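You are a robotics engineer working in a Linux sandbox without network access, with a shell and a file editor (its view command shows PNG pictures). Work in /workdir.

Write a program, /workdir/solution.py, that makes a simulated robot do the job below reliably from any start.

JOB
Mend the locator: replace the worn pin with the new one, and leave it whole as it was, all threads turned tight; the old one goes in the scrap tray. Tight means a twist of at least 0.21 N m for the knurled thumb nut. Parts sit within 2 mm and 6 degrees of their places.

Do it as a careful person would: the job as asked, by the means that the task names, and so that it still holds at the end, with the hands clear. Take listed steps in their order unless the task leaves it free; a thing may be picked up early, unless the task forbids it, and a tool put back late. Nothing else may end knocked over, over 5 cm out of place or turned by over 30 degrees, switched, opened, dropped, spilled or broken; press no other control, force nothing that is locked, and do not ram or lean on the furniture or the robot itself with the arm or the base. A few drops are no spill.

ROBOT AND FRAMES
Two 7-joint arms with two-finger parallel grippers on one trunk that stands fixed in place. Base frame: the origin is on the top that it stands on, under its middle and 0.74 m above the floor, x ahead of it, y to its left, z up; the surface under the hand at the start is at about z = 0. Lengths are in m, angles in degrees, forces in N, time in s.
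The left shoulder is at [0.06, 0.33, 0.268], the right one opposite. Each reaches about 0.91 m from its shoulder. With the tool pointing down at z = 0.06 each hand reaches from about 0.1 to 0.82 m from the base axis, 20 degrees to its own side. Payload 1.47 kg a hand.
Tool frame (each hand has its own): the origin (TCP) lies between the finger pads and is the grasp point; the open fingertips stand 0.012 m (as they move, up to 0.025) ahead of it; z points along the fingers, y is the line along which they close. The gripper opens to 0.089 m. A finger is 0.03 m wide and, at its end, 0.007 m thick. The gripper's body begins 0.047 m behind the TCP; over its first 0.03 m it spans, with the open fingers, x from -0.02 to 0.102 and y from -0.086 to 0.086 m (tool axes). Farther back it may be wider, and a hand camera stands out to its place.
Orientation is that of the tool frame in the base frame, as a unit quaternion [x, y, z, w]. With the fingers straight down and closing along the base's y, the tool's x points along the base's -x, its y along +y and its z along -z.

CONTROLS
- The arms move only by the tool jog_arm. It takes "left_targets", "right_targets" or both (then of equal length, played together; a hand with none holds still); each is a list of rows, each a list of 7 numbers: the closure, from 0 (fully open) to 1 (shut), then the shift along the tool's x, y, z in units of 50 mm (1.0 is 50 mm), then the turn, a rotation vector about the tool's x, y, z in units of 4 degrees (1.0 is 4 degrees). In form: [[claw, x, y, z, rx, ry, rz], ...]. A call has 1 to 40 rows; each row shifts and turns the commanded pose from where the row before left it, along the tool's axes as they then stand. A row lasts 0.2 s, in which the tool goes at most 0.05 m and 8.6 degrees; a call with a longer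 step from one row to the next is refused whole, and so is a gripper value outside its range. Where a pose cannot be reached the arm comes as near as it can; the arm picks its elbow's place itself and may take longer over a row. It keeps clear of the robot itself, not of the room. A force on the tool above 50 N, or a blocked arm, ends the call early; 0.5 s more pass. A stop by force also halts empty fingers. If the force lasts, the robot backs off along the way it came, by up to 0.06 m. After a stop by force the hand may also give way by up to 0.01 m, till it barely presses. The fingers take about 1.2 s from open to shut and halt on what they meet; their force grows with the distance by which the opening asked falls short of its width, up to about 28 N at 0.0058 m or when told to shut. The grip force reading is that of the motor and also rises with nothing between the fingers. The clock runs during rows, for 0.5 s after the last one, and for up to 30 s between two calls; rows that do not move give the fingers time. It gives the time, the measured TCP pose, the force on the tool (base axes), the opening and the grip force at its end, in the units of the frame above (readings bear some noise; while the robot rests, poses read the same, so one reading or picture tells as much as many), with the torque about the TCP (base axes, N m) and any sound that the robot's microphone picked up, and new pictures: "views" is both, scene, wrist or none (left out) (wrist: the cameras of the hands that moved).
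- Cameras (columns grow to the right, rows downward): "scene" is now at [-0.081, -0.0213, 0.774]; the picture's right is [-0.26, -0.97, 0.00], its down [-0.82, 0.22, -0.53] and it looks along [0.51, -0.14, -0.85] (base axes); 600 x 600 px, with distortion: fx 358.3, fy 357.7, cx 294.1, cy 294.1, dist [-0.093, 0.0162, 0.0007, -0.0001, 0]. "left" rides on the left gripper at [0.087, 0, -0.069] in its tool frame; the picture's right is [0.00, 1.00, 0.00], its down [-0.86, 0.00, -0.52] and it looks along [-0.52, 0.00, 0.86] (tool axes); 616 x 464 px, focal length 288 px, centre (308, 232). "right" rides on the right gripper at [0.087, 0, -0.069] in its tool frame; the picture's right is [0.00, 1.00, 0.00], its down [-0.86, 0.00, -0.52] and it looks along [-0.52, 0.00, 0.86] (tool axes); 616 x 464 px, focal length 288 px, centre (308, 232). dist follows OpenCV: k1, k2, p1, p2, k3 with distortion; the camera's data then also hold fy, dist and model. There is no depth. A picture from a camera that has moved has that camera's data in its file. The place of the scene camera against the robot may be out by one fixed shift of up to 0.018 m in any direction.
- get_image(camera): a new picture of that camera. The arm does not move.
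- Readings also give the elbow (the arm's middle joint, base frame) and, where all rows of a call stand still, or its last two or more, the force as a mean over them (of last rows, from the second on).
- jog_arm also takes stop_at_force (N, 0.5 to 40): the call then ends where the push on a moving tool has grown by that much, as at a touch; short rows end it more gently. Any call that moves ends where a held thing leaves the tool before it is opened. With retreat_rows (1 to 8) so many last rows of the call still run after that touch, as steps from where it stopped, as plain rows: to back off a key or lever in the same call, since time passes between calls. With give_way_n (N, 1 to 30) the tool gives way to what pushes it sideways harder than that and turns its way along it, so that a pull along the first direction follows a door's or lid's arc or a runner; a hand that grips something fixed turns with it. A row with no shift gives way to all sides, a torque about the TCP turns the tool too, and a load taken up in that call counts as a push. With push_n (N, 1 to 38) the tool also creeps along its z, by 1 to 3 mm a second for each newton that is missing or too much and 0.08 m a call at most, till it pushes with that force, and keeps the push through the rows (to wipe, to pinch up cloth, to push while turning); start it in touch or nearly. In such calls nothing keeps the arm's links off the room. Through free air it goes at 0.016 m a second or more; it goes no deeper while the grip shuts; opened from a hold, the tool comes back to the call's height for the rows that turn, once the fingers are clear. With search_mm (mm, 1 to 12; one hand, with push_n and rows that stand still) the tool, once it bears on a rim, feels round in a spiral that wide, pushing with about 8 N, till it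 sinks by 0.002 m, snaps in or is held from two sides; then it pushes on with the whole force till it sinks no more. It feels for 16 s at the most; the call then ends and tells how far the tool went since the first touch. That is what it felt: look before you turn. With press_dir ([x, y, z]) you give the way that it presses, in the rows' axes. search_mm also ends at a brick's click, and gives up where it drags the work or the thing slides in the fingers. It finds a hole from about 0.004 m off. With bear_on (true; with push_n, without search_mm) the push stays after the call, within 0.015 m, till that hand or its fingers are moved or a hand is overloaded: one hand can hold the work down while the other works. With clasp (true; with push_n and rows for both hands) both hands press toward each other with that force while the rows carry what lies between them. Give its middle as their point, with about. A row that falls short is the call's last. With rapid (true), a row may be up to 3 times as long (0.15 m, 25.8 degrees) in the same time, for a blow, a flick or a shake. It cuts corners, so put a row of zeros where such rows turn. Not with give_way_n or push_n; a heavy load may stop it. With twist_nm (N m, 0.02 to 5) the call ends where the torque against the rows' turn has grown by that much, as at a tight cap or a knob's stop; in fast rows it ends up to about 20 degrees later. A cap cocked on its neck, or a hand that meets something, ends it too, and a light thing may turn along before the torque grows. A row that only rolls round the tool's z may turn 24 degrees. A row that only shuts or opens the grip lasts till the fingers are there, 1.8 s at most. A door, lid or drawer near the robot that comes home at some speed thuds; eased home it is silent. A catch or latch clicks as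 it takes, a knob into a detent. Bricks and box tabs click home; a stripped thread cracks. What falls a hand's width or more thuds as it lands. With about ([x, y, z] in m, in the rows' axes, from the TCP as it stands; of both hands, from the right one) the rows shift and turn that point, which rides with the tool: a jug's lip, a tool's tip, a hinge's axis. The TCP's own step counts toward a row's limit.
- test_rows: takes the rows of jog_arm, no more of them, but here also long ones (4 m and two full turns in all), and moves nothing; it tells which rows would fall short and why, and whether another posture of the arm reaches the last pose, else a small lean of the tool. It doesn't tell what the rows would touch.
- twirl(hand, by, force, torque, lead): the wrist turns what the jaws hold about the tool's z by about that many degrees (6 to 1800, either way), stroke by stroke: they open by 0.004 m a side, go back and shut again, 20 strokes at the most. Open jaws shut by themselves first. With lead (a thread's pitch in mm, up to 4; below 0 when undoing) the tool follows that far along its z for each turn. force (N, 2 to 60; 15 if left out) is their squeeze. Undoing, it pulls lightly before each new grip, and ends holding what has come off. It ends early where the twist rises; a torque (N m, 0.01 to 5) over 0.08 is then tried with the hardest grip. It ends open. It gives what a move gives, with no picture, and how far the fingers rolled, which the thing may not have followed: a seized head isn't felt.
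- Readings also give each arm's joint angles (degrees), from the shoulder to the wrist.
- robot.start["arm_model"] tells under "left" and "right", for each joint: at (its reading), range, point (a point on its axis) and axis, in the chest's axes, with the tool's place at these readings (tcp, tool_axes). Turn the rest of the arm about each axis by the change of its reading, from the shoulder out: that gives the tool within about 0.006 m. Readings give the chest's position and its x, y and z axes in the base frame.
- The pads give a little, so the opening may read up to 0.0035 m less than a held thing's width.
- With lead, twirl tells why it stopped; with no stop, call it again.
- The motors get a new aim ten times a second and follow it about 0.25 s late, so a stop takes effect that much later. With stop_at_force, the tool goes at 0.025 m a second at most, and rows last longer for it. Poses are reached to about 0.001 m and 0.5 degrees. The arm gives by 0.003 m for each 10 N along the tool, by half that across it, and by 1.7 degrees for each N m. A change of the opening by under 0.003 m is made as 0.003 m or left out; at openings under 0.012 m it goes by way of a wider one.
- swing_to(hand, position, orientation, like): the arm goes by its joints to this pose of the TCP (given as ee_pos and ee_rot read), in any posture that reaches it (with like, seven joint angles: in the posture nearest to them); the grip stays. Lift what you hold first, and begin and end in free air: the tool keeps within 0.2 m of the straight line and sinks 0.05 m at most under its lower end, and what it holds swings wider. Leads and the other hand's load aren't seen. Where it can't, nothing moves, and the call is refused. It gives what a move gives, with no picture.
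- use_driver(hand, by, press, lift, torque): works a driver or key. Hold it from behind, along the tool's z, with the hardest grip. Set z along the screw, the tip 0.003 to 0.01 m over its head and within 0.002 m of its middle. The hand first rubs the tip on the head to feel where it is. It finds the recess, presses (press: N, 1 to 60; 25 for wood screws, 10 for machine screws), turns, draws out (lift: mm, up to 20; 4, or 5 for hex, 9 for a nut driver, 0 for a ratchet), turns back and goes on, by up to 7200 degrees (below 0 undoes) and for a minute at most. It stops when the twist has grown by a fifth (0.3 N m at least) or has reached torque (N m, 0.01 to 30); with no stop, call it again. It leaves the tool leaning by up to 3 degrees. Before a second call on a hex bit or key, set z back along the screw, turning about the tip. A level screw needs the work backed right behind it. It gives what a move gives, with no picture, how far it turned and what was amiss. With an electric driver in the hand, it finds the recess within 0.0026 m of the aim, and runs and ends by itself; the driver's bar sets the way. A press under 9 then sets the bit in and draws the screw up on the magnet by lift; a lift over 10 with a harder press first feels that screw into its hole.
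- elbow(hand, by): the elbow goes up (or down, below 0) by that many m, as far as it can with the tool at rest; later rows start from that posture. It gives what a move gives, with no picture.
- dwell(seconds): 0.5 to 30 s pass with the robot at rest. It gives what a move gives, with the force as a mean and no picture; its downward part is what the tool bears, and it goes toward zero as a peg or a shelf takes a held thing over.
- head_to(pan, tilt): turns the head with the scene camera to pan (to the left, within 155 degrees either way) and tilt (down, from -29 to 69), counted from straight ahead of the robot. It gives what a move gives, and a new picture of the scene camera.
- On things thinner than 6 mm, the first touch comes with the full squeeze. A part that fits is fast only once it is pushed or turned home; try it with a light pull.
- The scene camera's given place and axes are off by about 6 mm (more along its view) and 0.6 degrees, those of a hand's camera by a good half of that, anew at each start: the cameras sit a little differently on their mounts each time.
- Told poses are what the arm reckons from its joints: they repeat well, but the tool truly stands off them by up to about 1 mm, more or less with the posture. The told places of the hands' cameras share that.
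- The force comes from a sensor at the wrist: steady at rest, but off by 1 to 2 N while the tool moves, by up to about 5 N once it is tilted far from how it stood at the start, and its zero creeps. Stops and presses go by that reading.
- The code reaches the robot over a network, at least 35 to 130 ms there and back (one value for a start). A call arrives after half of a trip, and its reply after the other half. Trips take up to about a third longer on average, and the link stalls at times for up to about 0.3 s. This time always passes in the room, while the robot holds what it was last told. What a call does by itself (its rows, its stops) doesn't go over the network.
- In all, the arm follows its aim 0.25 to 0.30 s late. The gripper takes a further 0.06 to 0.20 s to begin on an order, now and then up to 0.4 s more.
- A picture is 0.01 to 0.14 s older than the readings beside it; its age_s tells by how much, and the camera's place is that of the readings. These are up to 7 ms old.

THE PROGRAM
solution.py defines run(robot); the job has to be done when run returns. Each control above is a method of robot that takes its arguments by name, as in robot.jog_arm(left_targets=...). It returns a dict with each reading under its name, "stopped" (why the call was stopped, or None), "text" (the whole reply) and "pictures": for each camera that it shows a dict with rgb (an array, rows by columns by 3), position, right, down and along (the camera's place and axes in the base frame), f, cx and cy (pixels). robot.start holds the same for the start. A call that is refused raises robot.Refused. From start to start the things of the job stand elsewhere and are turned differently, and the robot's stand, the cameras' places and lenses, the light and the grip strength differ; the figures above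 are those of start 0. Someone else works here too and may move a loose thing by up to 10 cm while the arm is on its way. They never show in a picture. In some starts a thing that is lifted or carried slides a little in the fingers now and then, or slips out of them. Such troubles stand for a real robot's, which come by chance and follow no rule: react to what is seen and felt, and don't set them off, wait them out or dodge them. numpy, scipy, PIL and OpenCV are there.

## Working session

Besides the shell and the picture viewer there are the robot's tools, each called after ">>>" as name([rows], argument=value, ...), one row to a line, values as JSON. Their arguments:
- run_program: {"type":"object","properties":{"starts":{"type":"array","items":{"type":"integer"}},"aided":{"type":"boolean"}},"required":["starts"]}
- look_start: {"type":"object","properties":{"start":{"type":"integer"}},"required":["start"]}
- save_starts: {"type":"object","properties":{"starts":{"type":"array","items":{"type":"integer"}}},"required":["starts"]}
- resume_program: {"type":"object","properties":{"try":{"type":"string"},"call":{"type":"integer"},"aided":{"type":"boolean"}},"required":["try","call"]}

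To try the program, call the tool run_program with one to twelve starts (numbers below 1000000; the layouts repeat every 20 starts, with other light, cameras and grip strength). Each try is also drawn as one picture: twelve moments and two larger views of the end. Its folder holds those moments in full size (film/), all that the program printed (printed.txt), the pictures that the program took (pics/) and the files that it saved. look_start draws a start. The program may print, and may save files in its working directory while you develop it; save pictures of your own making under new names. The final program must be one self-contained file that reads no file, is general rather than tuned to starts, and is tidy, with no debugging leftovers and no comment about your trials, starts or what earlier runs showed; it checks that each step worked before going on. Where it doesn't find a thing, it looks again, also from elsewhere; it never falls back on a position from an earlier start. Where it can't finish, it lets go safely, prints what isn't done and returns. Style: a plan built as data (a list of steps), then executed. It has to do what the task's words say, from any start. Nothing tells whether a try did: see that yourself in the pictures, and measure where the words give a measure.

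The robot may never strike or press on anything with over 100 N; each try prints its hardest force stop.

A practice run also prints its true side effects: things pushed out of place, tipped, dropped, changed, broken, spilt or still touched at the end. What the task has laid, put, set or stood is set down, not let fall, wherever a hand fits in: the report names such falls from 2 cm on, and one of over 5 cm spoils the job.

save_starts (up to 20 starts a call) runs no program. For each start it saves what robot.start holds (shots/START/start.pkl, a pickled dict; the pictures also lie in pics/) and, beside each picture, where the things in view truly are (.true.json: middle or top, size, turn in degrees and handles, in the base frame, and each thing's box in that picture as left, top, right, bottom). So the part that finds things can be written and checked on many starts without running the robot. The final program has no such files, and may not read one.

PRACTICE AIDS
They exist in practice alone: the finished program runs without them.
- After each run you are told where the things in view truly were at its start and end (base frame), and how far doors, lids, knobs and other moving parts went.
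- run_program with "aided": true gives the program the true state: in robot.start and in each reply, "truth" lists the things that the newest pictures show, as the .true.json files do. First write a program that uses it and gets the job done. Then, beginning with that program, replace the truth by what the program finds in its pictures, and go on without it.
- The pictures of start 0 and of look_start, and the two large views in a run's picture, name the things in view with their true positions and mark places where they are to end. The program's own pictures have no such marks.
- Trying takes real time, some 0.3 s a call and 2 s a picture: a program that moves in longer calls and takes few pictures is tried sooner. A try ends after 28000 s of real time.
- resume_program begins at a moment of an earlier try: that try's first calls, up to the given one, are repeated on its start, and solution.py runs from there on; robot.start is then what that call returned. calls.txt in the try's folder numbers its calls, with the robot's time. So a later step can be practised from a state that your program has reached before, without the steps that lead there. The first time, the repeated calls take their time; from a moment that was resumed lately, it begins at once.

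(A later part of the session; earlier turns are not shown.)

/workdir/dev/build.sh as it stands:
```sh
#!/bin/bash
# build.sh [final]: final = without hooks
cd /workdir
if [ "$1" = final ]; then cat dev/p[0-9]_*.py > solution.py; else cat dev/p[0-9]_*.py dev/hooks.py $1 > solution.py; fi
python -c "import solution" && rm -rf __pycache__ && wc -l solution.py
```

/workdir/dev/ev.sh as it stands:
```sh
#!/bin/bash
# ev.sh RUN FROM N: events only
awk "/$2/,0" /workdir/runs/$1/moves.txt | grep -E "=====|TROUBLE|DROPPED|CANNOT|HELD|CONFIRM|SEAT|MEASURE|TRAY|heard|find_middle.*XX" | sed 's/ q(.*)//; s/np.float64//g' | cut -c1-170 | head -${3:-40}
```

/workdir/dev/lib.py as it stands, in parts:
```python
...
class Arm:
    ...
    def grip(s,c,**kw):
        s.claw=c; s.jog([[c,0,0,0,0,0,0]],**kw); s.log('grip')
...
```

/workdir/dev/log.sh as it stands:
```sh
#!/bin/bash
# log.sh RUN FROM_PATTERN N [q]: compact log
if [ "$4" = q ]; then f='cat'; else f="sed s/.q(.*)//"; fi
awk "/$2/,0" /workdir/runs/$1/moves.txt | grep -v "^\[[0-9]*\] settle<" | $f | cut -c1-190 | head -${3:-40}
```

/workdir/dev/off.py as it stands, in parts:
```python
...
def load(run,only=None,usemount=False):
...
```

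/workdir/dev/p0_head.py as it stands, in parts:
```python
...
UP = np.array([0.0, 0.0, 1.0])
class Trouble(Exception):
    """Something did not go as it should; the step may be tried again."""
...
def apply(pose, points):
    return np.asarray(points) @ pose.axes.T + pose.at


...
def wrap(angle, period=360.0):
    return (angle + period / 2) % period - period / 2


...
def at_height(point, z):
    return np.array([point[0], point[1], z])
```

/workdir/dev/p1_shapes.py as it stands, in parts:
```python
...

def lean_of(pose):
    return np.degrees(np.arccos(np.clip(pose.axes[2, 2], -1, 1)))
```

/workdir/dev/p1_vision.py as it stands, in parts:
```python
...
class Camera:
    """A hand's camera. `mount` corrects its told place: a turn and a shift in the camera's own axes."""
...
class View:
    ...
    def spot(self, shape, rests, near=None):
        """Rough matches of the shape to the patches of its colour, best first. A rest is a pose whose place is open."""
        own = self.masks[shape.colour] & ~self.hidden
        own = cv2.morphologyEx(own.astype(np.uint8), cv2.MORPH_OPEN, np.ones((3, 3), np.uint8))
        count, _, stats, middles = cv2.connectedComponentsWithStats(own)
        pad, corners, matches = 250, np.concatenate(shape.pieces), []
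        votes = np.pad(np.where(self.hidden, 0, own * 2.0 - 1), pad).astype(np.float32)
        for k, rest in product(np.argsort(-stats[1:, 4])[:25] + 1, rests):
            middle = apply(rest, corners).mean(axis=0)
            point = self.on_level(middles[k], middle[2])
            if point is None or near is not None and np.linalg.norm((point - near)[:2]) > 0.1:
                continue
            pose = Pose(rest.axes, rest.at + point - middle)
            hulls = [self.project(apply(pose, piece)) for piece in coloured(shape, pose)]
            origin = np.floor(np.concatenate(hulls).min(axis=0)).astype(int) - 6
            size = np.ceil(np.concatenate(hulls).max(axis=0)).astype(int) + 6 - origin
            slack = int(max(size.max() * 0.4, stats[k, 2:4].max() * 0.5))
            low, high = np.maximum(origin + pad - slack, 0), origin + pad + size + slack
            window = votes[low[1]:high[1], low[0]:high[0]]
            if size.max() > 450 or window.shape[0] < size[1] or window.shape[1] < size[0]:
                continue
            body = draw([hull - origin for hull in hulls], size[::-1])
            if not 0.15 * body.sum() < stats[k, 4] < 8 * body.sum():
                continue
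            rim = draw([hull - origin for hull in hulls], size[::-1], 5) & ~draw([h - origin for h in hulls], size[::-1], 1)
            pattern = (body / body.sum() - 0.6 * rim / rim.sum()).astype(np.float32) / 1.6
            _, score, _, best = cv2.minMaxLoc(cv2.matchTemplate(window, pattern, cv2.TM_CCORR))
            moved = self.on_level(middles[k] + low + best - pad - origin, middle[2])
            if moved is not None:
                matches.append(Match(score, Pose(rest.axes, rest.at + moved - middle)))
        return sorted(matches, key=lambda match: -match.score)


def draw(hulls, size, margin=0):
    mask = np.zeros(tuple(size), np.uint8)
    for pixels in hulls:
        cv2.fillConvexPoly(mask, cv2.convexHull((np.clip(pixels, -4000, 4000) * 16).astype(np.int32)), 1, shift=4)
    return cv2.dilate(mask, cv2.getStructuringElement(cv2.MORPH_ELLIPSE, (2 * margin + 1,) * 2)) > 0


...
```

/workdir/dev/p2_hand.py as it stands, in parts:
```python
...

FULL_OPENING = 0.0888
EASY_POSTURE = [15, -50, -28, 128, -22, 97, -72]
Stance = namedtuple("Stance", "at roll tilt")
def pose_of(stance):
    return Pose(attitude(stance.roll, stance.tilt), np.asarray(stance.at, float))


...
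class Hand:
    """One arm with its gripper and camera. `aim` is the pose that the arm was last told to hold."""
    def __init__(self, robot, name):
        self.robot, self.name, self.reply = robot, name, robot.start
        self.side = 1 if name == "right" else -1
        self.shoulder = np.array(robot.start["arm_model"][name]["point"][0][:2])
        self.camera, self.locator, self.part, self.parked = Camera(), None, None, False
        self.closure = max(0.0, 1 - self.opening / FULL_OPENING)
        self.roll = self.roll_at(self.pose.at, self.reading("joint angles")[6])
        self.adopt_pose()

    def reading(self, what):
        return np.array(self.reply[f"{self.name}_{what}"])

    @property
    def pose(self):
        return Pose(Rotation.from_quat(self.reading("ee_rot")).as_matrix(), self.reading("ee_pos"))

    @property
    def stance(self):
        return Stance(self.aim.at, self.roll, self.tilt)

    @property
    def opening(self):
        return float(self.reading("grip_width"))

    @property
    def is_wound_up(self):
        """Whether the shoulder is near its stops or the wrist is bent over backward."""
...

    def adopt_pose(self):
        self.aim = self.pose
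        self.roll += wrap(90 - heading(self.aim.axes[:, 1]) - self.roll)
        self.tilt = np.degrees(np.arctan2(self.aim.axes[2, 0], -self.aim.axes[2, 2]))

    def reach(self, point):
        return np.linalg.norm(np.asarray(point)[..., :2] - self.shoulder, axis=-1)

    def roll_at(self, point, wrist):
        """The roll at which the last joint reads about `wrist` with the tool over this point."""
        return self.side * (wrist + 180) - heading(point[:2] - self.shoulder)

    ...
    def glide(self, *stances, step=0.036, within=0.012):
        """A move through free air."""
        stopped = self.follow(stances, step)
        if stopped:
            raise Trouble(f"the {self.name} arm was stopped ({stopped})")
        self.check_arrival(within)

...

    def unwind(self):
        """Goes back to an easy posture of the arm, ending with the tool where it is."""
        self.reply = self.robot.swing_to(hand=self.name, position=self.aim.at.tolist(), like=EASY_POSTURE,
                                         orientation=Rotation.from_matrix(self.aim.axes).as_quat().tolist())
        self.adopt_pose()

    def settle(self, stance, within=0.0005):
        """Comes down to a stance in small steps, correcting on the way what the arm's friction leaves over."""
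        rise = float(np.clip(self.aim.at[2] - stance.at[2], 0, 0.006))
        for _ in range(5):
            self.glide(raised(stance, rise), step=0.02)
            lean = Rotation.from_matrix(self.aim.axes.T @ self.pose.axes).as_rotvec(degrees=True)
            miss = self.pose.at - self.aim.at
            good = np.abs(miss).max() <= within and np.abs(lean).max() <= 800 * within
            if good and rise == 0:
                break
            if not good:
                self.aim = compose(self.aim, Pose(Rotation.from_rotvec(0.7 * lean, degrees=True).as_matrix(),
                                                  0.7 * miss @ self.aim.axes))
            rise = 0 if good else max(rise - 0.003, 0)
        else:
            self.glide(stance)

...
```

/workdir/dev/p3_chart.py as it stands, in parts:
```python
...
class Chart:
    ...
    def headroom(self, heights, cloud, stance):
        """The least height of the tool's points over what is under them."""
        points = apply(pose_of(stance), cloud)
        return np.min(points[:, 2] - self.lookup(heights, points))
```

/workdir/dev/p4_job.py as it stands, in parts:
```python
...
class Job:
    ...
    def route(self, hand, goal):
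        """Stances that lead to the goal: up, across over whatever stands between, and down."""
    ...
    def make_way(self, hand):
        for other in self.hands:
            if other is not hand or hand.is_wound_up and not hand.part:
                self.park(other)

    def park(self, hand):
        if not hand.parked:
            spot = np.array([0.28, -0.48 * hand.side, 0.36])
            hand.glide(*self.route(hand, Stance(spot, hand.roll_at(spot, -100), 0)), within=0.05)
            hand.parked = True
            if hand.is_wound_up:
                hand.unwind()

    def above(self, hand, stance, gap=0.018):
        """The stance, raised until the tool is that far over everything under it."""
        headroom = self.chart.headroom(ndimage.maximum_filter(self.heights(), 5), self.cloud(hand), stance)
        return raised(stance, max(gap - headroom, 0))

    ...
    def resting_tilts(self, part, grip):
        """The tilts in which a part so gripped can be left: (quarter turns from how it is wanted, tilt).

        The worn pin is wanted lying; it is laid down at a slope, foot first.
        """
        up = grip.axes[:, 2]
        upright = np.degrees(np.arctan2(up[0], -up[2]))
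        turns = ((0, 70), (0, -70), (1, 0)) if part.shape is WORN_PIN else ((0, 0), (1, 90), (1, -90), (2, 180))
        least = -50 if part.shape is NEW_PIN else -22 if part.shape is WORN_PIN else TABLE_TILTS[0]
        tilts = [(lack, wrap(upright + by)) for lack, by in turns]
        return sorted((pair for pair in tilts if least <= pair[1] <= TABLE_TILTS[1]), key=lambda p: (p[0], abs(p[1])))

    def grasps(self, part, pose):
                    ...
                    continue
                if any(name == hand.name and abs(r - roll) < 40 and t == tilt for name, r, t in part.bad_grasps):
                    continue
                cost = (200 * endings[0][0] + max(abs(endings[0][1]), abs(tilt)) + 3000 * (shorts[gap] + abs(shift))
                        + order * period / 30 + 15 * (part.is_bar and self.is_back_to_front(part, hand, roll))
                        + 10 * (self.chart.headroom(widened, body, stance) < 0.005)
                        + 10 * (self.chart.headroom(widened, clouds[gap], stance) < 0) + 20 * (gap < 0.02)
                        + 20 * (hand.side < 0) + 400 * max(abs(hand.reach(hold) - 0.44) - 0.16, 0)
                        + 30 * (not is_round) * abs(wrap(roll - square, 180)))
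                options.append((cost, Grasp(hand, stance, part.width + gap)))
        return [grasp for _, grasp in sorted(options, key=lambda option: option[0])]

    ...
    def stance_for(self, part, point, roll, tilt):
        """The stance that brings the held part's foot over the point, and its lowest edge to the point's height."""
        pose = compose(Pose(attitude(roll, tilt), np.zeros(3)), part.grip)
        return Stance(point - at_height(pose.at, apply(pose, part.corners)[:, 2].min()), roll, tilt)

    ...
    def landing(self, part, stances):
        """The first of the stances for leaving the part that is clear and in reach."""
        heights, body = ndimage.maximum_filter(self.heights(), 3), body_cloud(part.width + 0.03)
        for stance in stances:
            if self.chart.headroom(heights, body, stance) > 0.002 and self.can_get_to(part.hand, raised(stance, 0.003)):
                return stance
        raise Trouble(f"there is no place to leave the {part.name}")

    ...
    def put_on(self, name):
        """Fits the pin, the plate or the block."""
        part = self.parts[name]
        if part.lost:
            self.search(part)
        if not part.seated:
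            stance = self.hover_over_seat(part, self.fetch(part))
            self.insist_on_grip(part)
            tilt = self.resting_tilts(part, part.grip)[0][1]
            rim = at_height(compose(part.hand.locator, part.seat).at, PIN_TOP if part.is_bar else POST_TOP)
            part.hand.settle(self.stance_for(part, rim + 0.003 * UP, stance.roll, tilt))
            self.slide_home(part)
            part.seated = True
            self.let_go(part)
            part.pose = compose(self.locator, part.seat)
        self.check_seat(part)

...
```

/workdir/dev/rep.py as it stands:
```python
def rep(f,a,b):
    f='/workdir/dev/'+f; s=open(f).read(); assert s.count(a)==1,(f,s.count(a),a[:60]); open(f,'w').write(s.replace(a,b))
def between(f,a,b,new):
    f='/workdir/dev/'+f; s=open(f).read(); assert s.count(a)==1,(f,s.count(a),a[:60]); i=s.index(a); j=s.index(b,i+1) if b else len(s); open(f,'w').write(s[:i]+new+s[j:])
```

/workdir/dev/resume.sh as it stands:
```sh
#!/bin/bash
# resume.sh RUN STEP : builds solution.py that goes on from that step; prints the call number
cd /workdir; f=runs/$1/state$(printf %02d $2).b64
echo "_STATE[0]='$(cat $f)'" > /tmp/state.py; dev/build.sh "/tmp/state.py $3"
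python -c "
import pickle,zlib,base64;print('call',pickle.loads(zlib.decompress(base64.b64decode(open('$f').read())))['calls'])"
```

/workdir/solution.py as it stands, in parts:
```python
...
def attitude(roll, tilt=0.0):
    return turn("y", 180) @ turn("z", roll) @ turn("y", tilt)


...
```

```bash
cd /workdir; dev/ev.sh 034_start168 "===== take off the first" 70
```

```text
[89] ===== take off the first nut calls 43
[202] HELD first nut 0.98 d(-0.0 0.0 -0.1) hold(0.2 0.0 15.2) lean0.3 ERR(-0.2 -0.7 -0.4) yaw35.2 ttilt0
[208] HELD first nut 1.00 d(-0.0 0.0 0.0) hold(0.2 0.0 15.2) lean0.3 ERR(0.5 -0.0 -0.2) yaw34.9 ttilt0
[212] CONFIRM first nut True ov0.96 sh0.99 d(0.0 0.1 0.0) (312.2 -527.3 0.0) yaw-115.1 up(-0.00 0.00 1.00) ERR(0.2 -0.3 0.0) yaw34.9 ttilt0
[212] ===== take off the second nut calls 117
[320] HELD second nut 0.96 d(-0.0 0.0 -0.6) hold(0.7 0.0 14.5) lean0.0 ERR(0.1 -0.1 0.9) yaw36.1 ttilt0
[326] HELD second nut 1.00 d(-0.0 0.0 -0.0) hold(0.6 0.0 14.5) lean-0.0 ERR(-0.3 0.3 0.0) yaw35.9 ttilt0
[330] CONFIRM second nut True ov0.97 sh0.97 d(-0.1 -0.0 0.0) (251.5 -592.2 0.0) yaw-115.1 up(-0.00 0.00 1.00) ERR(-0.5 -0.2 0.0) yaw40.9 ttilt0
[330] ===== take off the rest block calls 193
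[345] HELD rest block 0.99 d(0.2 0.0 -0.0) hold(0.0 0.0 18.2) lean-0.0 ERR(0.8 -0.2 -0.6) yaw-0.2 ttilt0
[351] HELD rest block 0.95 d(0.0 0.0 0.0) hold(0.1 0.0 18.2) lean0.0 ERR(0.6 -0.2 -0.7) yaw-0.2 ttilt0
[355] CONFIRM rest block True ov0.84 sh0.93 d(0.2 0.1 0.0) (442.7 -497.2 0.0) yaw89.7 up(-0.00 0.00 1.00) ERR(-0.3 0.8 0.0) yaw-0.3 ttilt0
[355] ===== take off the keeper plate calls 210
[373] HELD keeper plate 0.99 d(-0.2 0.0 0.4) hold(0.4 0.0 19.6) lean0.3 ERR(0.6 -0.2 -0.5) yaw-0.1 ttilt0
[376] HELD keeper plate 0.95 d(-0.0 0.0 0.1) hold(0.4 0.0 19.7) lean0.5 ERR(-0.1 -0.5 -0.4) yaw-0.2 ttilt0
[380] CONFIRM keeper plate True ov0.96 sh0.99 d(0.3 0.7 0.0) (378.1 58.6 0.0) yaw89.8 up(-0.00 0.00 1.00) ERR(0.1 0.6 0.0) yaw-0.2 ttilt0
[380] ===== lay the worn pin in the scrap tray calls 228
[394] HELD worn pin 0.71 d(-0.1 0.0 -0.1) hold(-0.6 0.0 12.6) lean-29.6 ERR(0.0 -0.5 -0.3) yaw-0.1 ttilt0
[398] TRAY True 0.75 (324.9 -330.2 -0.0) yaw104.0 up(0.00 0.00 1.00)
[398] HELD worn pin 0.84 d(-0.5 0.0 0.5) hold(-1.0 0.0 13.1) lean-29.5 ERR(0.3 0.0 -0.6) yaw0.7 ttilt70
[408] TRAY True 0.89 (325.6 -329.1 -0.0) yaw104.2 up(0.00 0.00 1.00)
[408] ===== fit the new pin calls 247
[413] CONFIRM new pin True ov0.90 sh0.87 d(-1.6 -0.9 0.0) (290.1 149.8 8.0) yaw-0.0 up(0.00 0.00 1.00) ERR(0.1 -0.2 0.0) yaw90.0 ttilt0
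[420] HELD new pin 0.47 d(0.1 0.0 0.0) hold(-0.0 0.0 10.2) lean0.1 ERR(0.2 -0.0 -0.0) yaw90.0 ttilt0
[423] HELD new pin 0.64 d(-0.0 0.0 0.3) hold(-0.0 0.0 10.5) lean0.2 ERR(0.4 -0.5 -0.1) yaw90.0 ttilt0
[427] HELD new pin 0.79 d(-0.0 0.0 -0.1) hold(-0.1 0.0 10.4) lean0.5 ERR(-0.4 -0.8 0.1) yaw-90.0 ttilt0
[453] SEAT new pin rise-1.1 sh0.66 ERR(0.1 -0.0 0.0) yaw41.0 ttilt0
[453] ===== fit the keeper plate calls 271
[458] CONFIRM keeper plate True ov0.97 sh0.99 d(0.3 0.2 0.0) (378.3 58.8 0.0) yaw89.8 up(-0.00 0.00 1.00) ERR(0.3 0.8 0.0) yaw-0.2 ttilt0
[466] HELD keeper plate 1.00 d(-0.4 0.0 0.3) hold(-0.0 0.0 19.0) lean0.2 ERR(-0.1 -0.5 -0.7) yaw-0.3 ttilt0
[470] HELD keeper plate 0.99 d(-0.0 0.0 -0.0) hold(-0.0 0.0 19.0) lean0.2 ERR(-0.2 0.2 -0.5) yaw-0.3 ttilt1
[481] SEAT keeper plate rise-0.2 sh1.00 ERR(0.1 -1.0 0.0) yaw-0.0 ttilt0
[481] ===== fit the rest block calls 296
[489] CONFIRM rest block True ov0.84 sh0.97 d(0.1 0.0 0.0) (442.8 -497.2 0.0) yaw89.8 up(-0.00 0.00 1.00) ERR(-0.2 0.8 0.0) yaw-0.2 ttilt0
[495] HELD rest block 0.93 d(-1.0 0.0 -0.2) hold(-0.2 0.0 17.4) lean0.0 ERR(0.6 0.5 0.6) yaw-0.1 ttilt0
[501] HELD rest block 0.87 d(-0.4 0.0 0.5) hold(-0.6 0.0 17.9) lean0.3 ERR(0.3 0.0 0.1) yaw-0.0 ttilt0
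[510] SEAT rest block rise-0.1 sh0.91 ERR(0.1 -0.0 0.0) yaw-0.0 ttilt0
[510] ===== screw on the first nut calls 317
[516] CONFIRM first nut True ov0.94 sh1.00 d(0.2 -0.4 0.0) (312.4 -527.7 0.0) yaw-115.1 up(-0.00 0.00 1.00) ERR(0.4 -0.7 0.0) yaw34.9 ttilt0
[522] HELD first nut 1.00 d(-0.0 0.0 0.0) hold(-0.4 0.0 16.1) lean-0.0 ERR(0.3 0.4 -0.0) yaw34.8 ttilt0
[523] HELD first nut 1.00 d(-0.0 0.0 0.0) hold(-0.4 0.0 16.2) lean-0.1 ERR(0.5 -0.2 0.1) yaw34.9 ttilt0
[530] HELD first nut 1.00 d(-0.0 0.0 -0.0) hold(-0.4 0.0 16.1) lean-0.1 ERR(0.6 -0.2 -0.0) yaw34.7 ttilt1
[534] DROPPED first nut (236 -92 228) settle<start_nut<screw_on
[534] TROUBLE (induced) drop of first nut
[546] MEASURE first nut (235.1 -50.0 104.0) (0 30 116 132 138 142) 0.72 (233.2 -76.6 153.2) yaw-178.9 up(0.02 0.27 -0.96) ERR(0.3 -0.2 -0.4) yaw-10.9 ttilt162
[556] CONFIRM first nut False ov0.75 sh0.41 d(0.0 0.0 0.0) (233.2 -76.6 153.2) yaw-178.9 up(0.02 0.27 -0.96) ERR(0.3 -0.2 -0.4) yaw-10.9 ttilt162
[571] MEASURE first nut (235.1 -50.0 104.0) (0 30 116 132 138 142) 0.74 (233.1 -76.9 153.1) yaw-179.1 up(0.02 0.28 -0.96) ERR(0.3 -0.4 -0.5) yaw-11.1 ttilt162
[579] CONFIRM first nut False ov0.80 sh0.48 d(0.0 0.0 0.0) (233.1 -76.9 153.1) yaw-179.1 up(0.02 0.28 -0.96) ERR(0.3 -0.4 -0.5) yaw-11.1 ttilt162
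[594] MEASURE first nut (235.1 -50.0 104.0) (0 30 116 132 138 142) 0.74 (232.8 -76.7 153.1) yaw179.9 up(0.03 0.26 -0.96) ERR(0.1 -0.4 -0.6) yaw-12.1 ttilt162
[600] CONFIRM first nut True ov0.91 sh0.84 d(0.3 -0.2 0.0) (233.0 -76.9 153.1) yaw179.9 up(0.03 0.26 -0.96) ERR(0.4 -0.6 -0.6) yaw-12.1 ttilt162
[605] HELD first nut 0.91 d(0.3 0.0 0.3) hold(-6.5 0.0 23.1) lean-119.6 ERR(0.0 -0.0 -0.6) yaw-18.6 ttilt163
[608] HELD first nut 0.73 d(-0.4 0.0 0.5) hold(-7.0 0.0 23.6) lean-119.6 ERR(0.1 -0.3 -1.0) yaw-18.6 ttilt163
[614] HELD first nut 0.51 d(-0.1 0.0 -0.1) hold(-7.0 0.0 23.5) lean-119.6 ERR(0.4 1.0 -0.6) yaw-0.4 ttilt88
[618] CONFIRM first nut True ov0.90 sh0.77 d(-0.0 -1.8 0.0) (308.6 -530.7 14.0) yaw-178.3 up(-0.03 1.00 -0.00) ERR(0.4 -1.7 1.0) yaw0.7 ttilt90
[626] CONFIRM first nut True ov0.97 sh1.00 d(-0.2 2.2 0.0) (308.4 -528.5 14.0) yaw-179.2 up(-0.01 1.00 -0.00) ERR(0.3 0.5 1.0) yaw-0.2 ttilt90
[633] HELD first nut 0.91 d(0.2 0.0 0.1) hold(-0.1 0.0 16.7) lean90.4 ERR(-0.2 0.7 0.9) yaw-0.0 ttilt90
[634] HELD first nut 1.00 d(-0.0 0.0 0.1) hold(-0.1 0.0 16.7) lean90.5 ERR(-0.3 0.2 0.9) yaw-0.0 ttilt90
[636] HELD first nut 1.00 d(-0.0 0.0 0.1) hold(-0.1 0.0 16.8) lean90.6 ERR(0.4 0.3 1.1) yaw-0.0 ttilt90
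[640] CONFIRM first nut True ov0.97 sh0.97 d(0.1 0.1 0.0) (313.5 -527.3 14.0) yaw-179.4 up(-0.01 1.00 -0.00) ERR(0.4 0.7 1.0) yaw-0.4 ttilt90
[643] CONFIRM first nut True ov0.98 sh0.99 d(-0.0 -0.0 0.0) (313.4 -527.3 14.0) yaw-179.1 up(-0.02 1.00 -0.00) ERR(0.3 0.7 1.0) yaw-0.1 ttilt90
[648] HELD first nut 0.90 d(0.5 0.0 0.1) hold(-0.3 0.0 16.0) lean90.3 ERR(-0.2 1.2 0.9) yaw-0.6 ttilt90
[650] HELD first nut 1.00 d(-0.0 0.0 0.2) hold(-0.3 0.0 16.2) lean90.4 ERR(-0.3 0.8 0.8) yaw-0.6 ttilt90
[656] HELD first nut 1.00 d(-0.0 0.0 0.0) hold(-0.3 0.0 16.2) lean90.5 ERR(0.3 -0.3 0.2) yaw-0.1 ttilt90
[660] CONFIRM first nut True ov0.95 sh0.89 d(-0.4 0.5 0.0) (312.0 -527.4 14.0) yaw0.8 up(0.01 -1.00 0.00) ERR(0.1 -1.4 1.0) yaw-0.2 ttilt90
[664] CONFIRM first nut True ov0.92 sh0.80 d(-0.1 -0.2 0.0) (311.9 -527.6 14.0) yaw0.3 up(0.01 -1.00 0.00) ERR(-0.1 -1.6 1.0) yaw-0.7 ttilt90
[669] HELD first nut 0.47 d(0.3 0.0 -0.1) hold(1.4 0.0 18.3) lean60.3 ERR(-0.5 -1.9 1.0) yaw0.1 ttilt90
[670] HELD first nut 0.47 d(1.6 0.0 2.8) hold(3.0 0.0 21.1) lean60.3 ERR(0.6 -1.0 -2.2) yaw0.1 ttilt90
[677] HELD first nut 0.58 d(0.8 0.0 -0.4) hold(2.2 0.0 17.9) lean60.3 ERR(0.6 -0.7 3.1) yaw21.3 ttilt0
[681] CONFIRM first nut True ov0.94 sh0.83 d(-0.5 1.5 0.0) (341.9 -566.1 0.0) yaw179.3 up(-0.00 0.00 1.00) ERR(-0.1 -0.1 0.0) yaw21.3 ttilt0
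[686] CONFIRM first nut True ov0.96 sh1.00 d(-0.1 -0.5 0.0) (341.8 -566.6 0.0) yaw179.3 up(-0.00 0.00 1.00) ERR(-0.2 -0.6 0.0) yaw21.3 ttilt0
```

```bash
cd /workdir; ls shots | head -30; python - <<'E'
import pickle,numpy as np,glob,re
np.set_printoptions(precision=3,suppress=True,linewidth=150)
s=pickle.load(open(sorted(glob.glob('shots/*/start.pkl'))[0],'rb'))
m=s['arm_model']['right']
for k,v in m.items(): print(k,np.array(v))
rows=[]
for f in glob.glob('runs/0[23]*/moves.txt'):
    for l in open(f):
        g=re.match(r'\[\d+\] (\S+) ([rl]) \((.*?)\) r(\S+) t(\S+) F.* q\((.*?)\)',l)
        if g: rows.append((f,g[1],g[2],np.array(g[3].split(),float),float(g[4]),float(g[5]),np.array(g[6].split(),float)))
print(len(rows))
pickle.dump(rows,open('/tmp/rows.pkl','wb'))
from collections import Counter
for lo,hi in ((140,145),(145,150),(150,155),(155,160),(160,165),(165,180)):
    r=[x for x in rows if lo<=x[6][3]<hi]
    print(lo,hi,len(r),len({x[0] for x in r}),'wound',sum(abs(x[6][4])>100 or x[6][5]<0 for x in r),Counter(x[1].split('<')[1] if '<' in x[1] else x[1] for x in r).most_common(6))
E
```

```text
0
1
10
11
12
13
14
15
16
17
18
19
2
3
4
5
6
7
8
9
at [  66.97  -35.4   -25.61  112.05  -14.74  100.24 -137.03]
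range [[-175.  175.]
 [-116.  118.]
 [-175.  175.]
 [  -3.  181.]
 [-175.  175.]
 [ -95.  178.]
 [-175.  175.]]
point [[ 0.06  -0.33   0.   ]
 [ 0.06  -0.33   0.   ]
 [-0.006 -0.486  0.239]
 [ 0.03  -0.46   0.266]
 [ 0.28  -0.254  0.401]
 [ 0.28  -0.254  0.401]
 [ 0.336 -0.202  0.304]]
axis [[ 0.     0.     1.   ]
 [-0.92   0.391  0.   ]
 [-0.227 -0.533  0.815]
 [-0.692  0.677  0.25 ]
 [ 0.72   0.67   0.178]
 [-0.681  0.732  0.   ]
 [ 0.     0.    -1.   ]]
slides [False False False False False False False]
tcp [ 0.336 -0.202  0.154]
tool_axes [[-1.     0.001 -0.   ]
 [ 0.001  1.     0.   ]
 [ 0.     0.    -1.   ]]
37389
140 145 3715 78 wound 27 [('grip_nut', 1645), ('unscrew', 408), ('take', 277), ('views_round', 185), ('tighten', 177), ('put_on', 135)]
145 150 2026 71 wound 12 [('grip_nut', 645), ('take', 345), ('views_round', 186), ('approach', 119), ('start_nut', 81), ('put_on', 64)]
150 155 2665 74 wound 7 [('take', 656), ('grip_nut', 604), ('approach', 198), ('views_round', 189), ('lower', 162), ('unscrew', 149)]
155 160 2715 80 wound 3 [('take', 954), ('lower', 352), ('approach', 295), ('set_down', 202), ('grip_nut', 187), ('let_go', 182)]
160 165 911 71 wound 7 [('take', 261), ('views_round', 121), ('lower', 89), ('approach', 64), ('let_go', 57), ('examine', 57)]
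165 180 701 49 wound 37 [('take', 229), ('views_round', 119), ('examine', 78), ('approach', 53), ('lower', 40), ('draw_out', 39)]
```

```bash
cd /workdir; python - <<'E'
import pickle,numpy as np
from collections import Counter
import solution as S
rows=pickle.load(open('/tmp/rows.pkl','rb'))
D=[]
for f,who,h,at,r,t,q in rows:
    sh=np.array([.06,-.33 if h=='r' else .33,.268])
    z=S.attitude(r,t)[:,2]; w=at/1000-.247*z
    D.append((np.linalg.norm((w-sh)[:2]),np.linalg.norm(w-sh),abs(t),q[3],q[4],q[5]))
D=np.array(D)
for lo in np.arange(.08,.4,.02):
    m=(D[:,0]>=lo)&(D[:,0]<lo+.02)
    if m.any():
        idx=np.nonzero(m)[0]
        print(f'{lo:.2f} n{m.sum()} runs{len({rows[i][0] for i in idx})} tilted{(D[m,2]>10).sum()} q4max{D[m,3].max():.0f} |q5|>70:{(abs(D[m,4])>70).sum()} q6<15:{(D[m,5]<15).sum()} q6min {D[m,5].min():.0f}',Counter(rows[i][1].split('<')[1] if '<' in rows[i][1] else rows[i][1] for i in idx).most_common(4))
print()
seen=set()
for (f,who,h,at,r,t,q),d in zip(rows,D):
    if (abs(q[4])>100 or q[5]<0) and f not in seen:
        seen.add(f); print(f[5:18],who[:40],h,at,r,t,q,f'{d[0]:.2f}')
E
```

```text
0.10 n6 runs1 tilted0 q4max146 |q5|>70:0 q6<15:0 q6min 110 [('examine', 6)]
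0.12 n28 runs3 tilted0 q4max151 |q5|>70:0 q6<15:0 q6min 106 [('examine', 21), ('hover_over_seat', 3), ('recover', 2), ('shows_in_tray', 2)]
0.14 n1 runs1 tilted0 q4max176 |q5|>70:0 q6<15:0 q6min 94 [('views_round', 1)]
0.16 n23 runs5 tilted4 q4max180 |q5|>70:4 q6<15:0 q6min 21 [('views_round', 16), ('shows_in_tray', 2), ('lower', 2), ('approach', 1)]
0.18 n55 runs9 tilted29 q4max180 |q5|>70:14 q6<15:14 q6min -24 [('take', 13), ('views_round', 12), ('lower', 6), ('approach', 4)]
0.20 n203 runs15 tilted79 q4max182 |q5|>70:71 q6<15:47 q6min -95 [('views_round', 69), ('examine', 26), ('recover', 24), ('take', 17)]
0.22 n365 runs38 tilted71 q4max178 |q5|>70:18 q6<15:32 q6min -83 [('take', 82), ('scan', 65), ('examine', 61), ('views_round', 36)]
0.24 n573 runs80 tilted15 q4max175 |q5|>70:12 q6<15:0 q6min 21 [('scan', 207), ('views_round', 61), ('put_on', 42), ('take', 41)]
0.26 n1221 runs79 tilted53 q4max171 |q5|>70:23 q6<15:15 q6min -87 [('make_way', 555), ('views_round', 135), ('approach', 133), ('withdraw', 83)]
0.28 n1311 runs53 tilted139 q4max167 |q5|>70:31 q6<15:14 q6min -82 [('grip_nut', 370), ('views_round', 160), ('take', 136), ('unscrew', 85)]
0.30 n770 runs62 tilted89 q4max163 |q5|>70:67 q6<15:13 q6min -5 [('take', 229), ('views_round', 168), ('approach', 76), ('lower', 72)]
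0.32 n4299 runs79 tilted69 q4max160 |q5|>70:115 q6<15:5 q6min 7 [('grip_nut', 1062), ('take', 1057), ('lower', 328), ('approach', 326)]
0.34 n1737 runs68 tilted116 q4max156 |q5|>70:37 q6<15:6 q6min -42 [('take', 653), ('approach', 193), ('lower', 183), ('views_round', 112)]
0.36 n3406 runs64 tilted42 q4max152 |q5|>70:22 q6<15:11 q6min -9 [('grip_nut', 1703), ('unscrew', 408), ('take', 190), ('tighten', 177)]
0.38 n3033 runs80 tilted104 q4max148 |q5|>70:48 q6<15:4 q6min 7 [('grip_nut', 616), ('take', 363), ('scan', 322), ('put_on', 269)]

032_start173/ feel<take<fetch r [ 343.3 -304.1   31.5] 23.9 -29.6 [ -17.  -10.   20.  168. -118.   11.  -36.] 0.19
032_start175/ travel<approach<take r [ 348.8 -102.3  149.1] 111.0 45.2 [ 78. -41. -55. 174.  16.  -2. -65.] 0.23
034_start163/ feel<lower<scrap r [ 276.9 -150.7   33.4] 111.0 40.2 [  78.  -69. -121.  173. -122.   26.    6.] 0.16
024_start136/ travel<approach<take r [ 532.1 -364.5   64.5] 33.4 -30.0 [  63.   23.  -61.  148.   -2.   -3. -136.] 0.37
034_start169/ travel<hover_over_tray<scrap r [ 315. -116.   88.] 116.8 40.2 [  46.  -18.   -5.  167.  115.   14. -134.] 0.20
034_start180/ travel<set_down<fetch r [ 292.9 -561.6   51.5] 76.8 -15.1 [  37.  -93.  -85.  160. -101.   96.  -87.] 0.28
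025_start144/ travel<set_down<fetch r [ 365.5 -420.1   34.5] 160.8 59.6 [  53.  -59. -140.  172.  -54.  -23.  -67.] 0.19
032_start162/ travel<hover_over_tray<scrap r [ 266.6 -113.6   95.3] 89.4 53.3 [ -75.   54.   77.  151. -176.  -17.   83.] 0.21
025_start139/ travel<approach<take r [318.5  15.8  78.6] 140.5 30.1 [-54. -15. 125. 146.  96.  -5. -62.] 0.31
030_start159/ settle<take<fetch r [ 426.3 -112.5   29.5] 104.7 45.5 [  24.   13.   -5.  146.  101.   38. -150.] 0.33
029_start156/ travel<set_down<fetch l [385.2 409.9  37.8] -149.9 60.0 [  45.  -66. -114.  171.    8.   -6. -114.] 0.23
030_start162/ travel<approach<take r [ 560.6 -308.2   60.6] 165.0 60.0 [ 36.  54. -47. 145. -26. -79.  34.] 0.30
032_start171/ feel<take<fetch r [412.2  65.7  31.8] 131.8 29.8 [   7.   31.   33.  126. -101.    8.   83.] 0.41
032_start172/ feel<take<fetch r [ 353.7 -441.4   31.5] -9.6 -30.3 [-10.  -5.  -9. 164. 113.  14.  41.] 0.22
026_start144/ shove<approach<take r [359.5 -67.6  32.7] 89.8 50.1 [ 121.  -56. -117.  158.  -23.   -4.  -75.] 0.31
028_start140/ travel<set_down<fetch r [ 330.2 -486.    38.2] 165.0 59.9 [  23.  -62. -110.  173.   17.   -1. -124.] 0.22
```

```bash
cd /workdir; python - <<'E'
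exec(open('dev/rep.py').read())
rep('p2_hand.py','''        self.camera, self.locator, self.part, self.parked = Camera(), None, None, False
''','''        self.camera, self.locator, self.part = Camera(), None, None
        self.parked = self.fell_short = False
''')
between('p2_hand.py','    @property\n    def is_wound_up','    def adopt_pose','''    @property
    def is_wound_up(self):
        """Whether the arm has failed to follow, its shoulder is near its stops or its wrist is bent over backward."""
        joints = self.reading("joint angles")
        return self.fell_short or np.abs(joints[:3]).max() > 130 or abs(joints[4]) > 100 or joints[5] < 0

''')
rep('p2_hand.py','''    def roll_at(self, point, wrist):''','''    def is_cramped(self, stance):
        """Whether a stance brings the wrist so near to the shoulder that the arm has to fold right up."""
        return self.reach(apply(pose_of(stance), [0, 0, -WRIST])) < 0.28

    def roll_at(self, point, wrist):''')
rep('p2_hand.py','FULL_OPENING = 0.0888\n','FULL_OPENING, WRIST = 0.0888, 0.247\n')
rep('p2_hand.py','''            self.adopt_pose()
            raise Trouble(f"the {self.name} arm fell short of its aim")
''','''            self.fell_short = True
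            self.adopt_pose()
            raise Trouble(f"the {self.name} arm fell short of its aim")
''')
between('p2_hand.py','    def unwind(self):','    def settle','''    def unwind(self, stance):
        """Rises as far as it can and then swings to a stance, which it takes with the arm in an easy posture."""
        self.glide(self.stance._replace(at=at_height(self.aim.at, stance.at[2] + 0.04)), within=0.2)
        self.adopt_pose()
        self.reply = self.robot.swing_to(hand=self.name, position=stance.at.tolist(), like=EASY_POSTURE,
                                         orientation=Rotation.from_matrix(pose_of(stance).axes).as_quat().tolist())
        self.roll, self.fell_short = stance.roll, False
        self.adopt_pose()

''')
between('p4_job.py','    def park(self, hand):','    def above(','''    def park(self, hand):
        spot = np.array([0.28, -0.48 * hand.side, 0.36])
        stance = Stance(spot, hand.roll_at(spot, -100), 0)
        if not hand.parked and not hand.is_wound_up:
            hand.glide(*self.route(hand, stance), within=0.05)
        if hand.is_wound_up:
            hand.unwind(stance)
        hand.parked = True

''')
rep('p4_job.py','''        for stance in stances:
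            if self.chart.headroom(heights, body''','''        for stance in sorted(stances, key=part.hand.is_cramped):
            if self.chart.headroom(heights, body''')
rep('p4_job.py','''                        + 30 * (not is_round) * abs(wrap(roll - square, 180)))''','''                        + 30 * (not is_round) * abs(wrap(roll - square, 180)) + 25 * hand.is_cramped(stance))''')
rep('p4_job.py','''            if other is not hand or hand.is_wound_up and not hand.part:''','''            if other is not hand or hand.fell_short or hand.is_wound_up and not hand.part:''')
E
cat > /tmp/nocramp.py <<'E'
Hand.is_cramped=lambda s,st: False
E
dev/resume.sh 034_start169 5 /tmp/nocramp.py
```

```text
1672 solution.py
call 226
```

>>> resume_program(try="034_start169", call=226, aided=true)

```text
start 169: the program ran to its end; ended at 831 s after 289 calls; force stops 0; side effects: none; picture: runs/035_start169/film.png
truly, at the start (base frame, m): new pin middle [0.39, 0.3, 0.053], turned -90.0 degrees; blue keeper plate middle [0.335, 0.1, 0.11], turned -90.0 degrees; black rest block middle [0.335, 0.1, 0.127], turned -90.0 degrees; knurled thumb nut middle [0.335, 0.142, 0.141], turned -90.0 degrees; knurled thumb nut middle [0.335, 0.058, 0.141], turned -90.0 degrees; worn pin middle [0.335, 0.1, 0.124], turned -90.0 degrees; loc scrap top [0.322, -0.096, 0.004], turned -116.0 degrees; leaflet middle [0.574, 0.178, 0.133], turned -85.0 degrees; scrap tray middle [0.322, -0.096, 0.018], turned -116.0 degrees
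truly, at the end (base frame, m): new pin middle [0.335, 0.1, 0.124], turned -31.0 degrees; blue keeper plate middle [0.334, 0.1, 0.11], turned -90.0 degrees; black rest block middle [0.335, 0.1, 0.127], turned -90.0 degrees; knurled thumb nut middle [0.335, 0.142, 0.141], turned -50.0 degrees; knurled thumb nut middle [0.335, 0.058, 0.141], turned 13.0 degrees; worn pin middle [0.329, -0.089, 0.014], turned 135.0 degrees
fit the keeper plate: the right hand lost what it held
The locator is mended.
```

```bash
cd /workdir; dev/log.sh 035_start169 "===== lay the worn" 26 q; grep -n "unwind" runs/035_start169/moves.txt | head
```

```text
[0] ===== lay the worn pin in the scrap tray calls 226
[387] open_to<approach<take r (527.8 -286.3 50.2) r90.3 t-0.3 F(0.4 -0.7 -0.3) T0.00 w35.5 q(-5 17 11 128 -6 35 -80)  
[392] travel<approach<take r (331.7 105.9 215.6) r74.9 t-29.9 F(2.3 -2.0 0.2) T-0.13 w35.5 q(45 32 30 80 -30 99 -28)  
[398] feel<take<fetch r (333.3 106.7 154.2) r75.0 t-29.9 F(2.1 -1.8 0.1) T-0.11 w35.5 q(44 35 29 85 -32 92 -25)  
[400] open_to<take<fetch r (332.6 107.8 154.5) r74.9 t-29.9 F(2.1 -1.9 0.6) T-0.10 w15.2 q(45 35 29 85 -32 92 -25)  
[402] feel<take<fetch r (332.8 107.6 197.5) r74.9 t-29.8 F(1.7 -1.6 -0.8) T-0.10 w15.2 q(45 33 30 81 -30 97 -27)  
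[402] VIEW 1 check_grip<take<fetch
[402] HELD worn pin 0.64 d(-0.1 0.0 -0.1) hold(-0.9 0.0 13.6) lean-29.9 ERR(-0.3 0.3 0.2) yaw-0.2 ttilt1
[407] travel<hover_over_tray<scrap r (315.5 -116.9 89.1) r116.6 t40.1 F(-0.8 0.7 -2.4) T-0.11 w15.2 q(46 -19 -5 167 114 14 -133)  
[407] VIEW 2 find_tray<hover_over_tray<scrap
[407] TRAY True 0.86 (322.2 -96.0 -0.0) yaw63.5 up(0.00 0.00 1.00)
[407] VIEW 3 check_grip<lower<scrap
[407] HELD worn pin 0.43 d(-1.8 0.0 2.2) hold(-2.7 0.0 15.8) lean-30.0 ERR(-0.9 -1.7 -2.3) yaw1.0 ttilt68
[411] feel<lower<scrap r (315.4 -116.5 43.3) r116.5 t40.0 F(-1.0 1.0 -2.4) T-0.13 w15.2 q(40 -6 -3 164 131 22 -154) stopped in row 13 (right hand):  
[412] open_to<let_go<lower r (315.4 -116.5 43.3) r116.5 t40.2 F(-0.9 0.8 -1.4) T-0.12 w32.3 q(40 -6 -3 164 131 22 -154)  
[413] let_go<lower<scrap r (315.2 -117.5 89.2) r116.5 t40.2 F(-0.6 0.8 -1.0) T-0.09 w32.3 q(44 -19 -3 167 114 15 -133)  
[416] unwind<park<make_way r (315.3 -119.0 400.6) r116.5 t40.2 F(-0.8 0.7 -1.2) T-0.11 w32.3 q(18 -56 4 145 34 63 -50)  
[424] travel<shows_in_tray<scrap r (319.7 -95.5 158.5) r68.2 t-0.1 F(0.8 -0.5 0.0) T0.01 w32.3 q(45 -18 -3 147 -1 51 -69)  
[424] VIEW 4 find_tray<shows_in_tray<scrap
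[424] TRAY True 0.88 (322.1 -94.7 -0.0) yaw63.3 up(0.00 0.00 1.00)
[424] ===== fit the new pin calls 247
[430] park<make_way<can_get_to r (280.1 -480.4 359.1) r113.9 t0.0 F(0.7 -0.4 0.2) T0.00 w32.3 q(14 -49 -28 129 -21 97 -74)  
[432] open_to<approach<take l (279.6 480.7 360.4) r-114.4 t-0.2 F(0.0 -0.4 -0.2) T0.00 w36.8 q(22 -53 -31 128 -25 100 -68)  
[436] travel<approach<take l (392.8 304.0 140.4) r-30.1 t-0.1 F(0.2 -0.2 -0.7) T-0.01 w36.8 q(64 -36 -58 150 -37 57 -116)  
[436] VIEW 5 approach<take<fetch
[436] CONFIRM new pin True ov0.88 sh0.87 d(-2.6 -2.2 0.0) (390.1 299.7 8.0) yaw0.0 up(0.00 0.00 1.00) ERR(0.1 -0.3 0.0) yaw-90.0 ttilt0
20:[416] unwind<park<make_way r (315.3 -119.0 400.6) r116.5 t40.2 F(-0.8 0.7 -1.2) T-0.11 w32.3 q(18 -56 4 145 34 63 -50)  
```

```bash
cd /workdir; python - <<'E'
exec(open('dev/rep.py').read())
s=open('dev/p0_head.py').read().rstrip('\n')+'\n'; open('dev/p0_head.py','w').write(s)
s='\n\n'+open('dev/p1_shapes.py').read().lstrip('\n'); open('dev/p1_shapes.py','w').write(s)
rep('p1_shapes.py','''def lean_of(pose):''','''def upright_tilt(grip):
    """The tilt of the hand at which a part so gripped stands upright."""
    return np.degrees(np.arctan2(grip.axes[0, 2], -grip.axes[2, 2]))


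def lean_of(pose):''')
rep('p4_job.py','''        up = grip.axes[:, 2]
        upright = np.degrees(np.arctan2(up[0], -up[2]))
''','')
rep('p4_job.py','wrap(upright + by)','wrap(upright_tilt(grip) + by)')
rep('p4_job.py','''            tilt = self.resting_tilts(part, part.grip)[0][1]
''','')
rep('p4_job.py','self.stance_for(part, rim + 0.003 * UP, stance.roll, tilt))','self.stance_for(part, rim + 0.003 * UP, stance.roll, upright_tilt(part.grip)))')
rep('p1_vision.py','''            body = draw([hull - origin for hull in hulls], size[::-1])
''','''            hulls = [hull - origin for hull in hulls]
            body = draw(hulls, size[::-1])
''')
rep('p1_vision.py','''draw([hull - origin for hull in hulls], size[::-1], 5) & ~draw([h - origin for h in hulls], size[::-1], 1)''','''draw(hulls, size[::-1], 5) & ~draw(hulls, size[::-1], 1)''')
E
dev/build.sh final
cat > /tmp/lint.py <<'E'
import ast,re,collections
s=open('/workdir/solution.py').read()
for i,l in enumerate(s.split('\n'),1):
    if len(l)>120: print('long',i,len(l),l.strip()[:60])
    if l!=l.rstrip(): print('trail',i)
print('triple blank',[s[:m.start()].count('\n') for m in re.finditer(r'\n\n\n\n',s)])
t=ast.parse(s); used=collections.Counter()
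for n in ast.walk(t):
    if isinstance(n,ast.Name) and isinstance(n.ctx,ast.Load): used[n.id]+=1
    if isinstance(n,ast.Attribute) and isinstance(n.ctx,ast.Load): used[n.attr]+=1
for n in ast.walk(t):
    names=[]
    if isinstance(n,(ast.FunctionDef,ast.ClassDef)): names=[n.name]
    if isinstance(n,ast.Name) and isinstance(n.ctx,ast.Store): names=[n.id]
    if isinstance(n,ast.Attribute) and isinstance(n.ctx,ast.Store): names=[n.attr]
    if isinstance(n,ast.alias): names=[(n.asname or n.name)]
    for x in names:
        if not used[x] and x not in('_','__init__','run'): print('unused',x,n.lineno)
for f in ast.walk(t):
    if isinstance(f,ast.FunctionDef):
        ld={n.id for n in ast.walk(f) if isinstance(n,ast.Name) and isinstance(n.ctx,ast.Load)}
        st={n.id for n in ast.walk(f) if isinstance(n,ast.Name) and isinstance(n.ctx,ast.Store)}|{a.arg for a in f.args.args}
        if st-ld-{'_'}: print('local unused',f.name,st-ld-{'_'})
E
python /tmp/lint.py
```

```text
1570 solution.py
triple blank []
local unused at {'self'}
local unused spot {'count'}
local unused cloud {'self'}
local unused confirm {'self'}
local unused resting_tilts {'self'}
local unused stance_for {'self'}
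local unused foot {'self'}
local unused comes_off {'self'}
```

```bash
cd /workdir; python - <<'E'
exec(open('dev/rep.py').read())
rep('p1_vision.py','count, _, stats, middles = cv2.connectedComponentsWithStats(own)','stats, middles = cv2.connectedComponentsWithStats(own)[2:]')
E
dev/build.sh
```

```text
1672 solution.py
```

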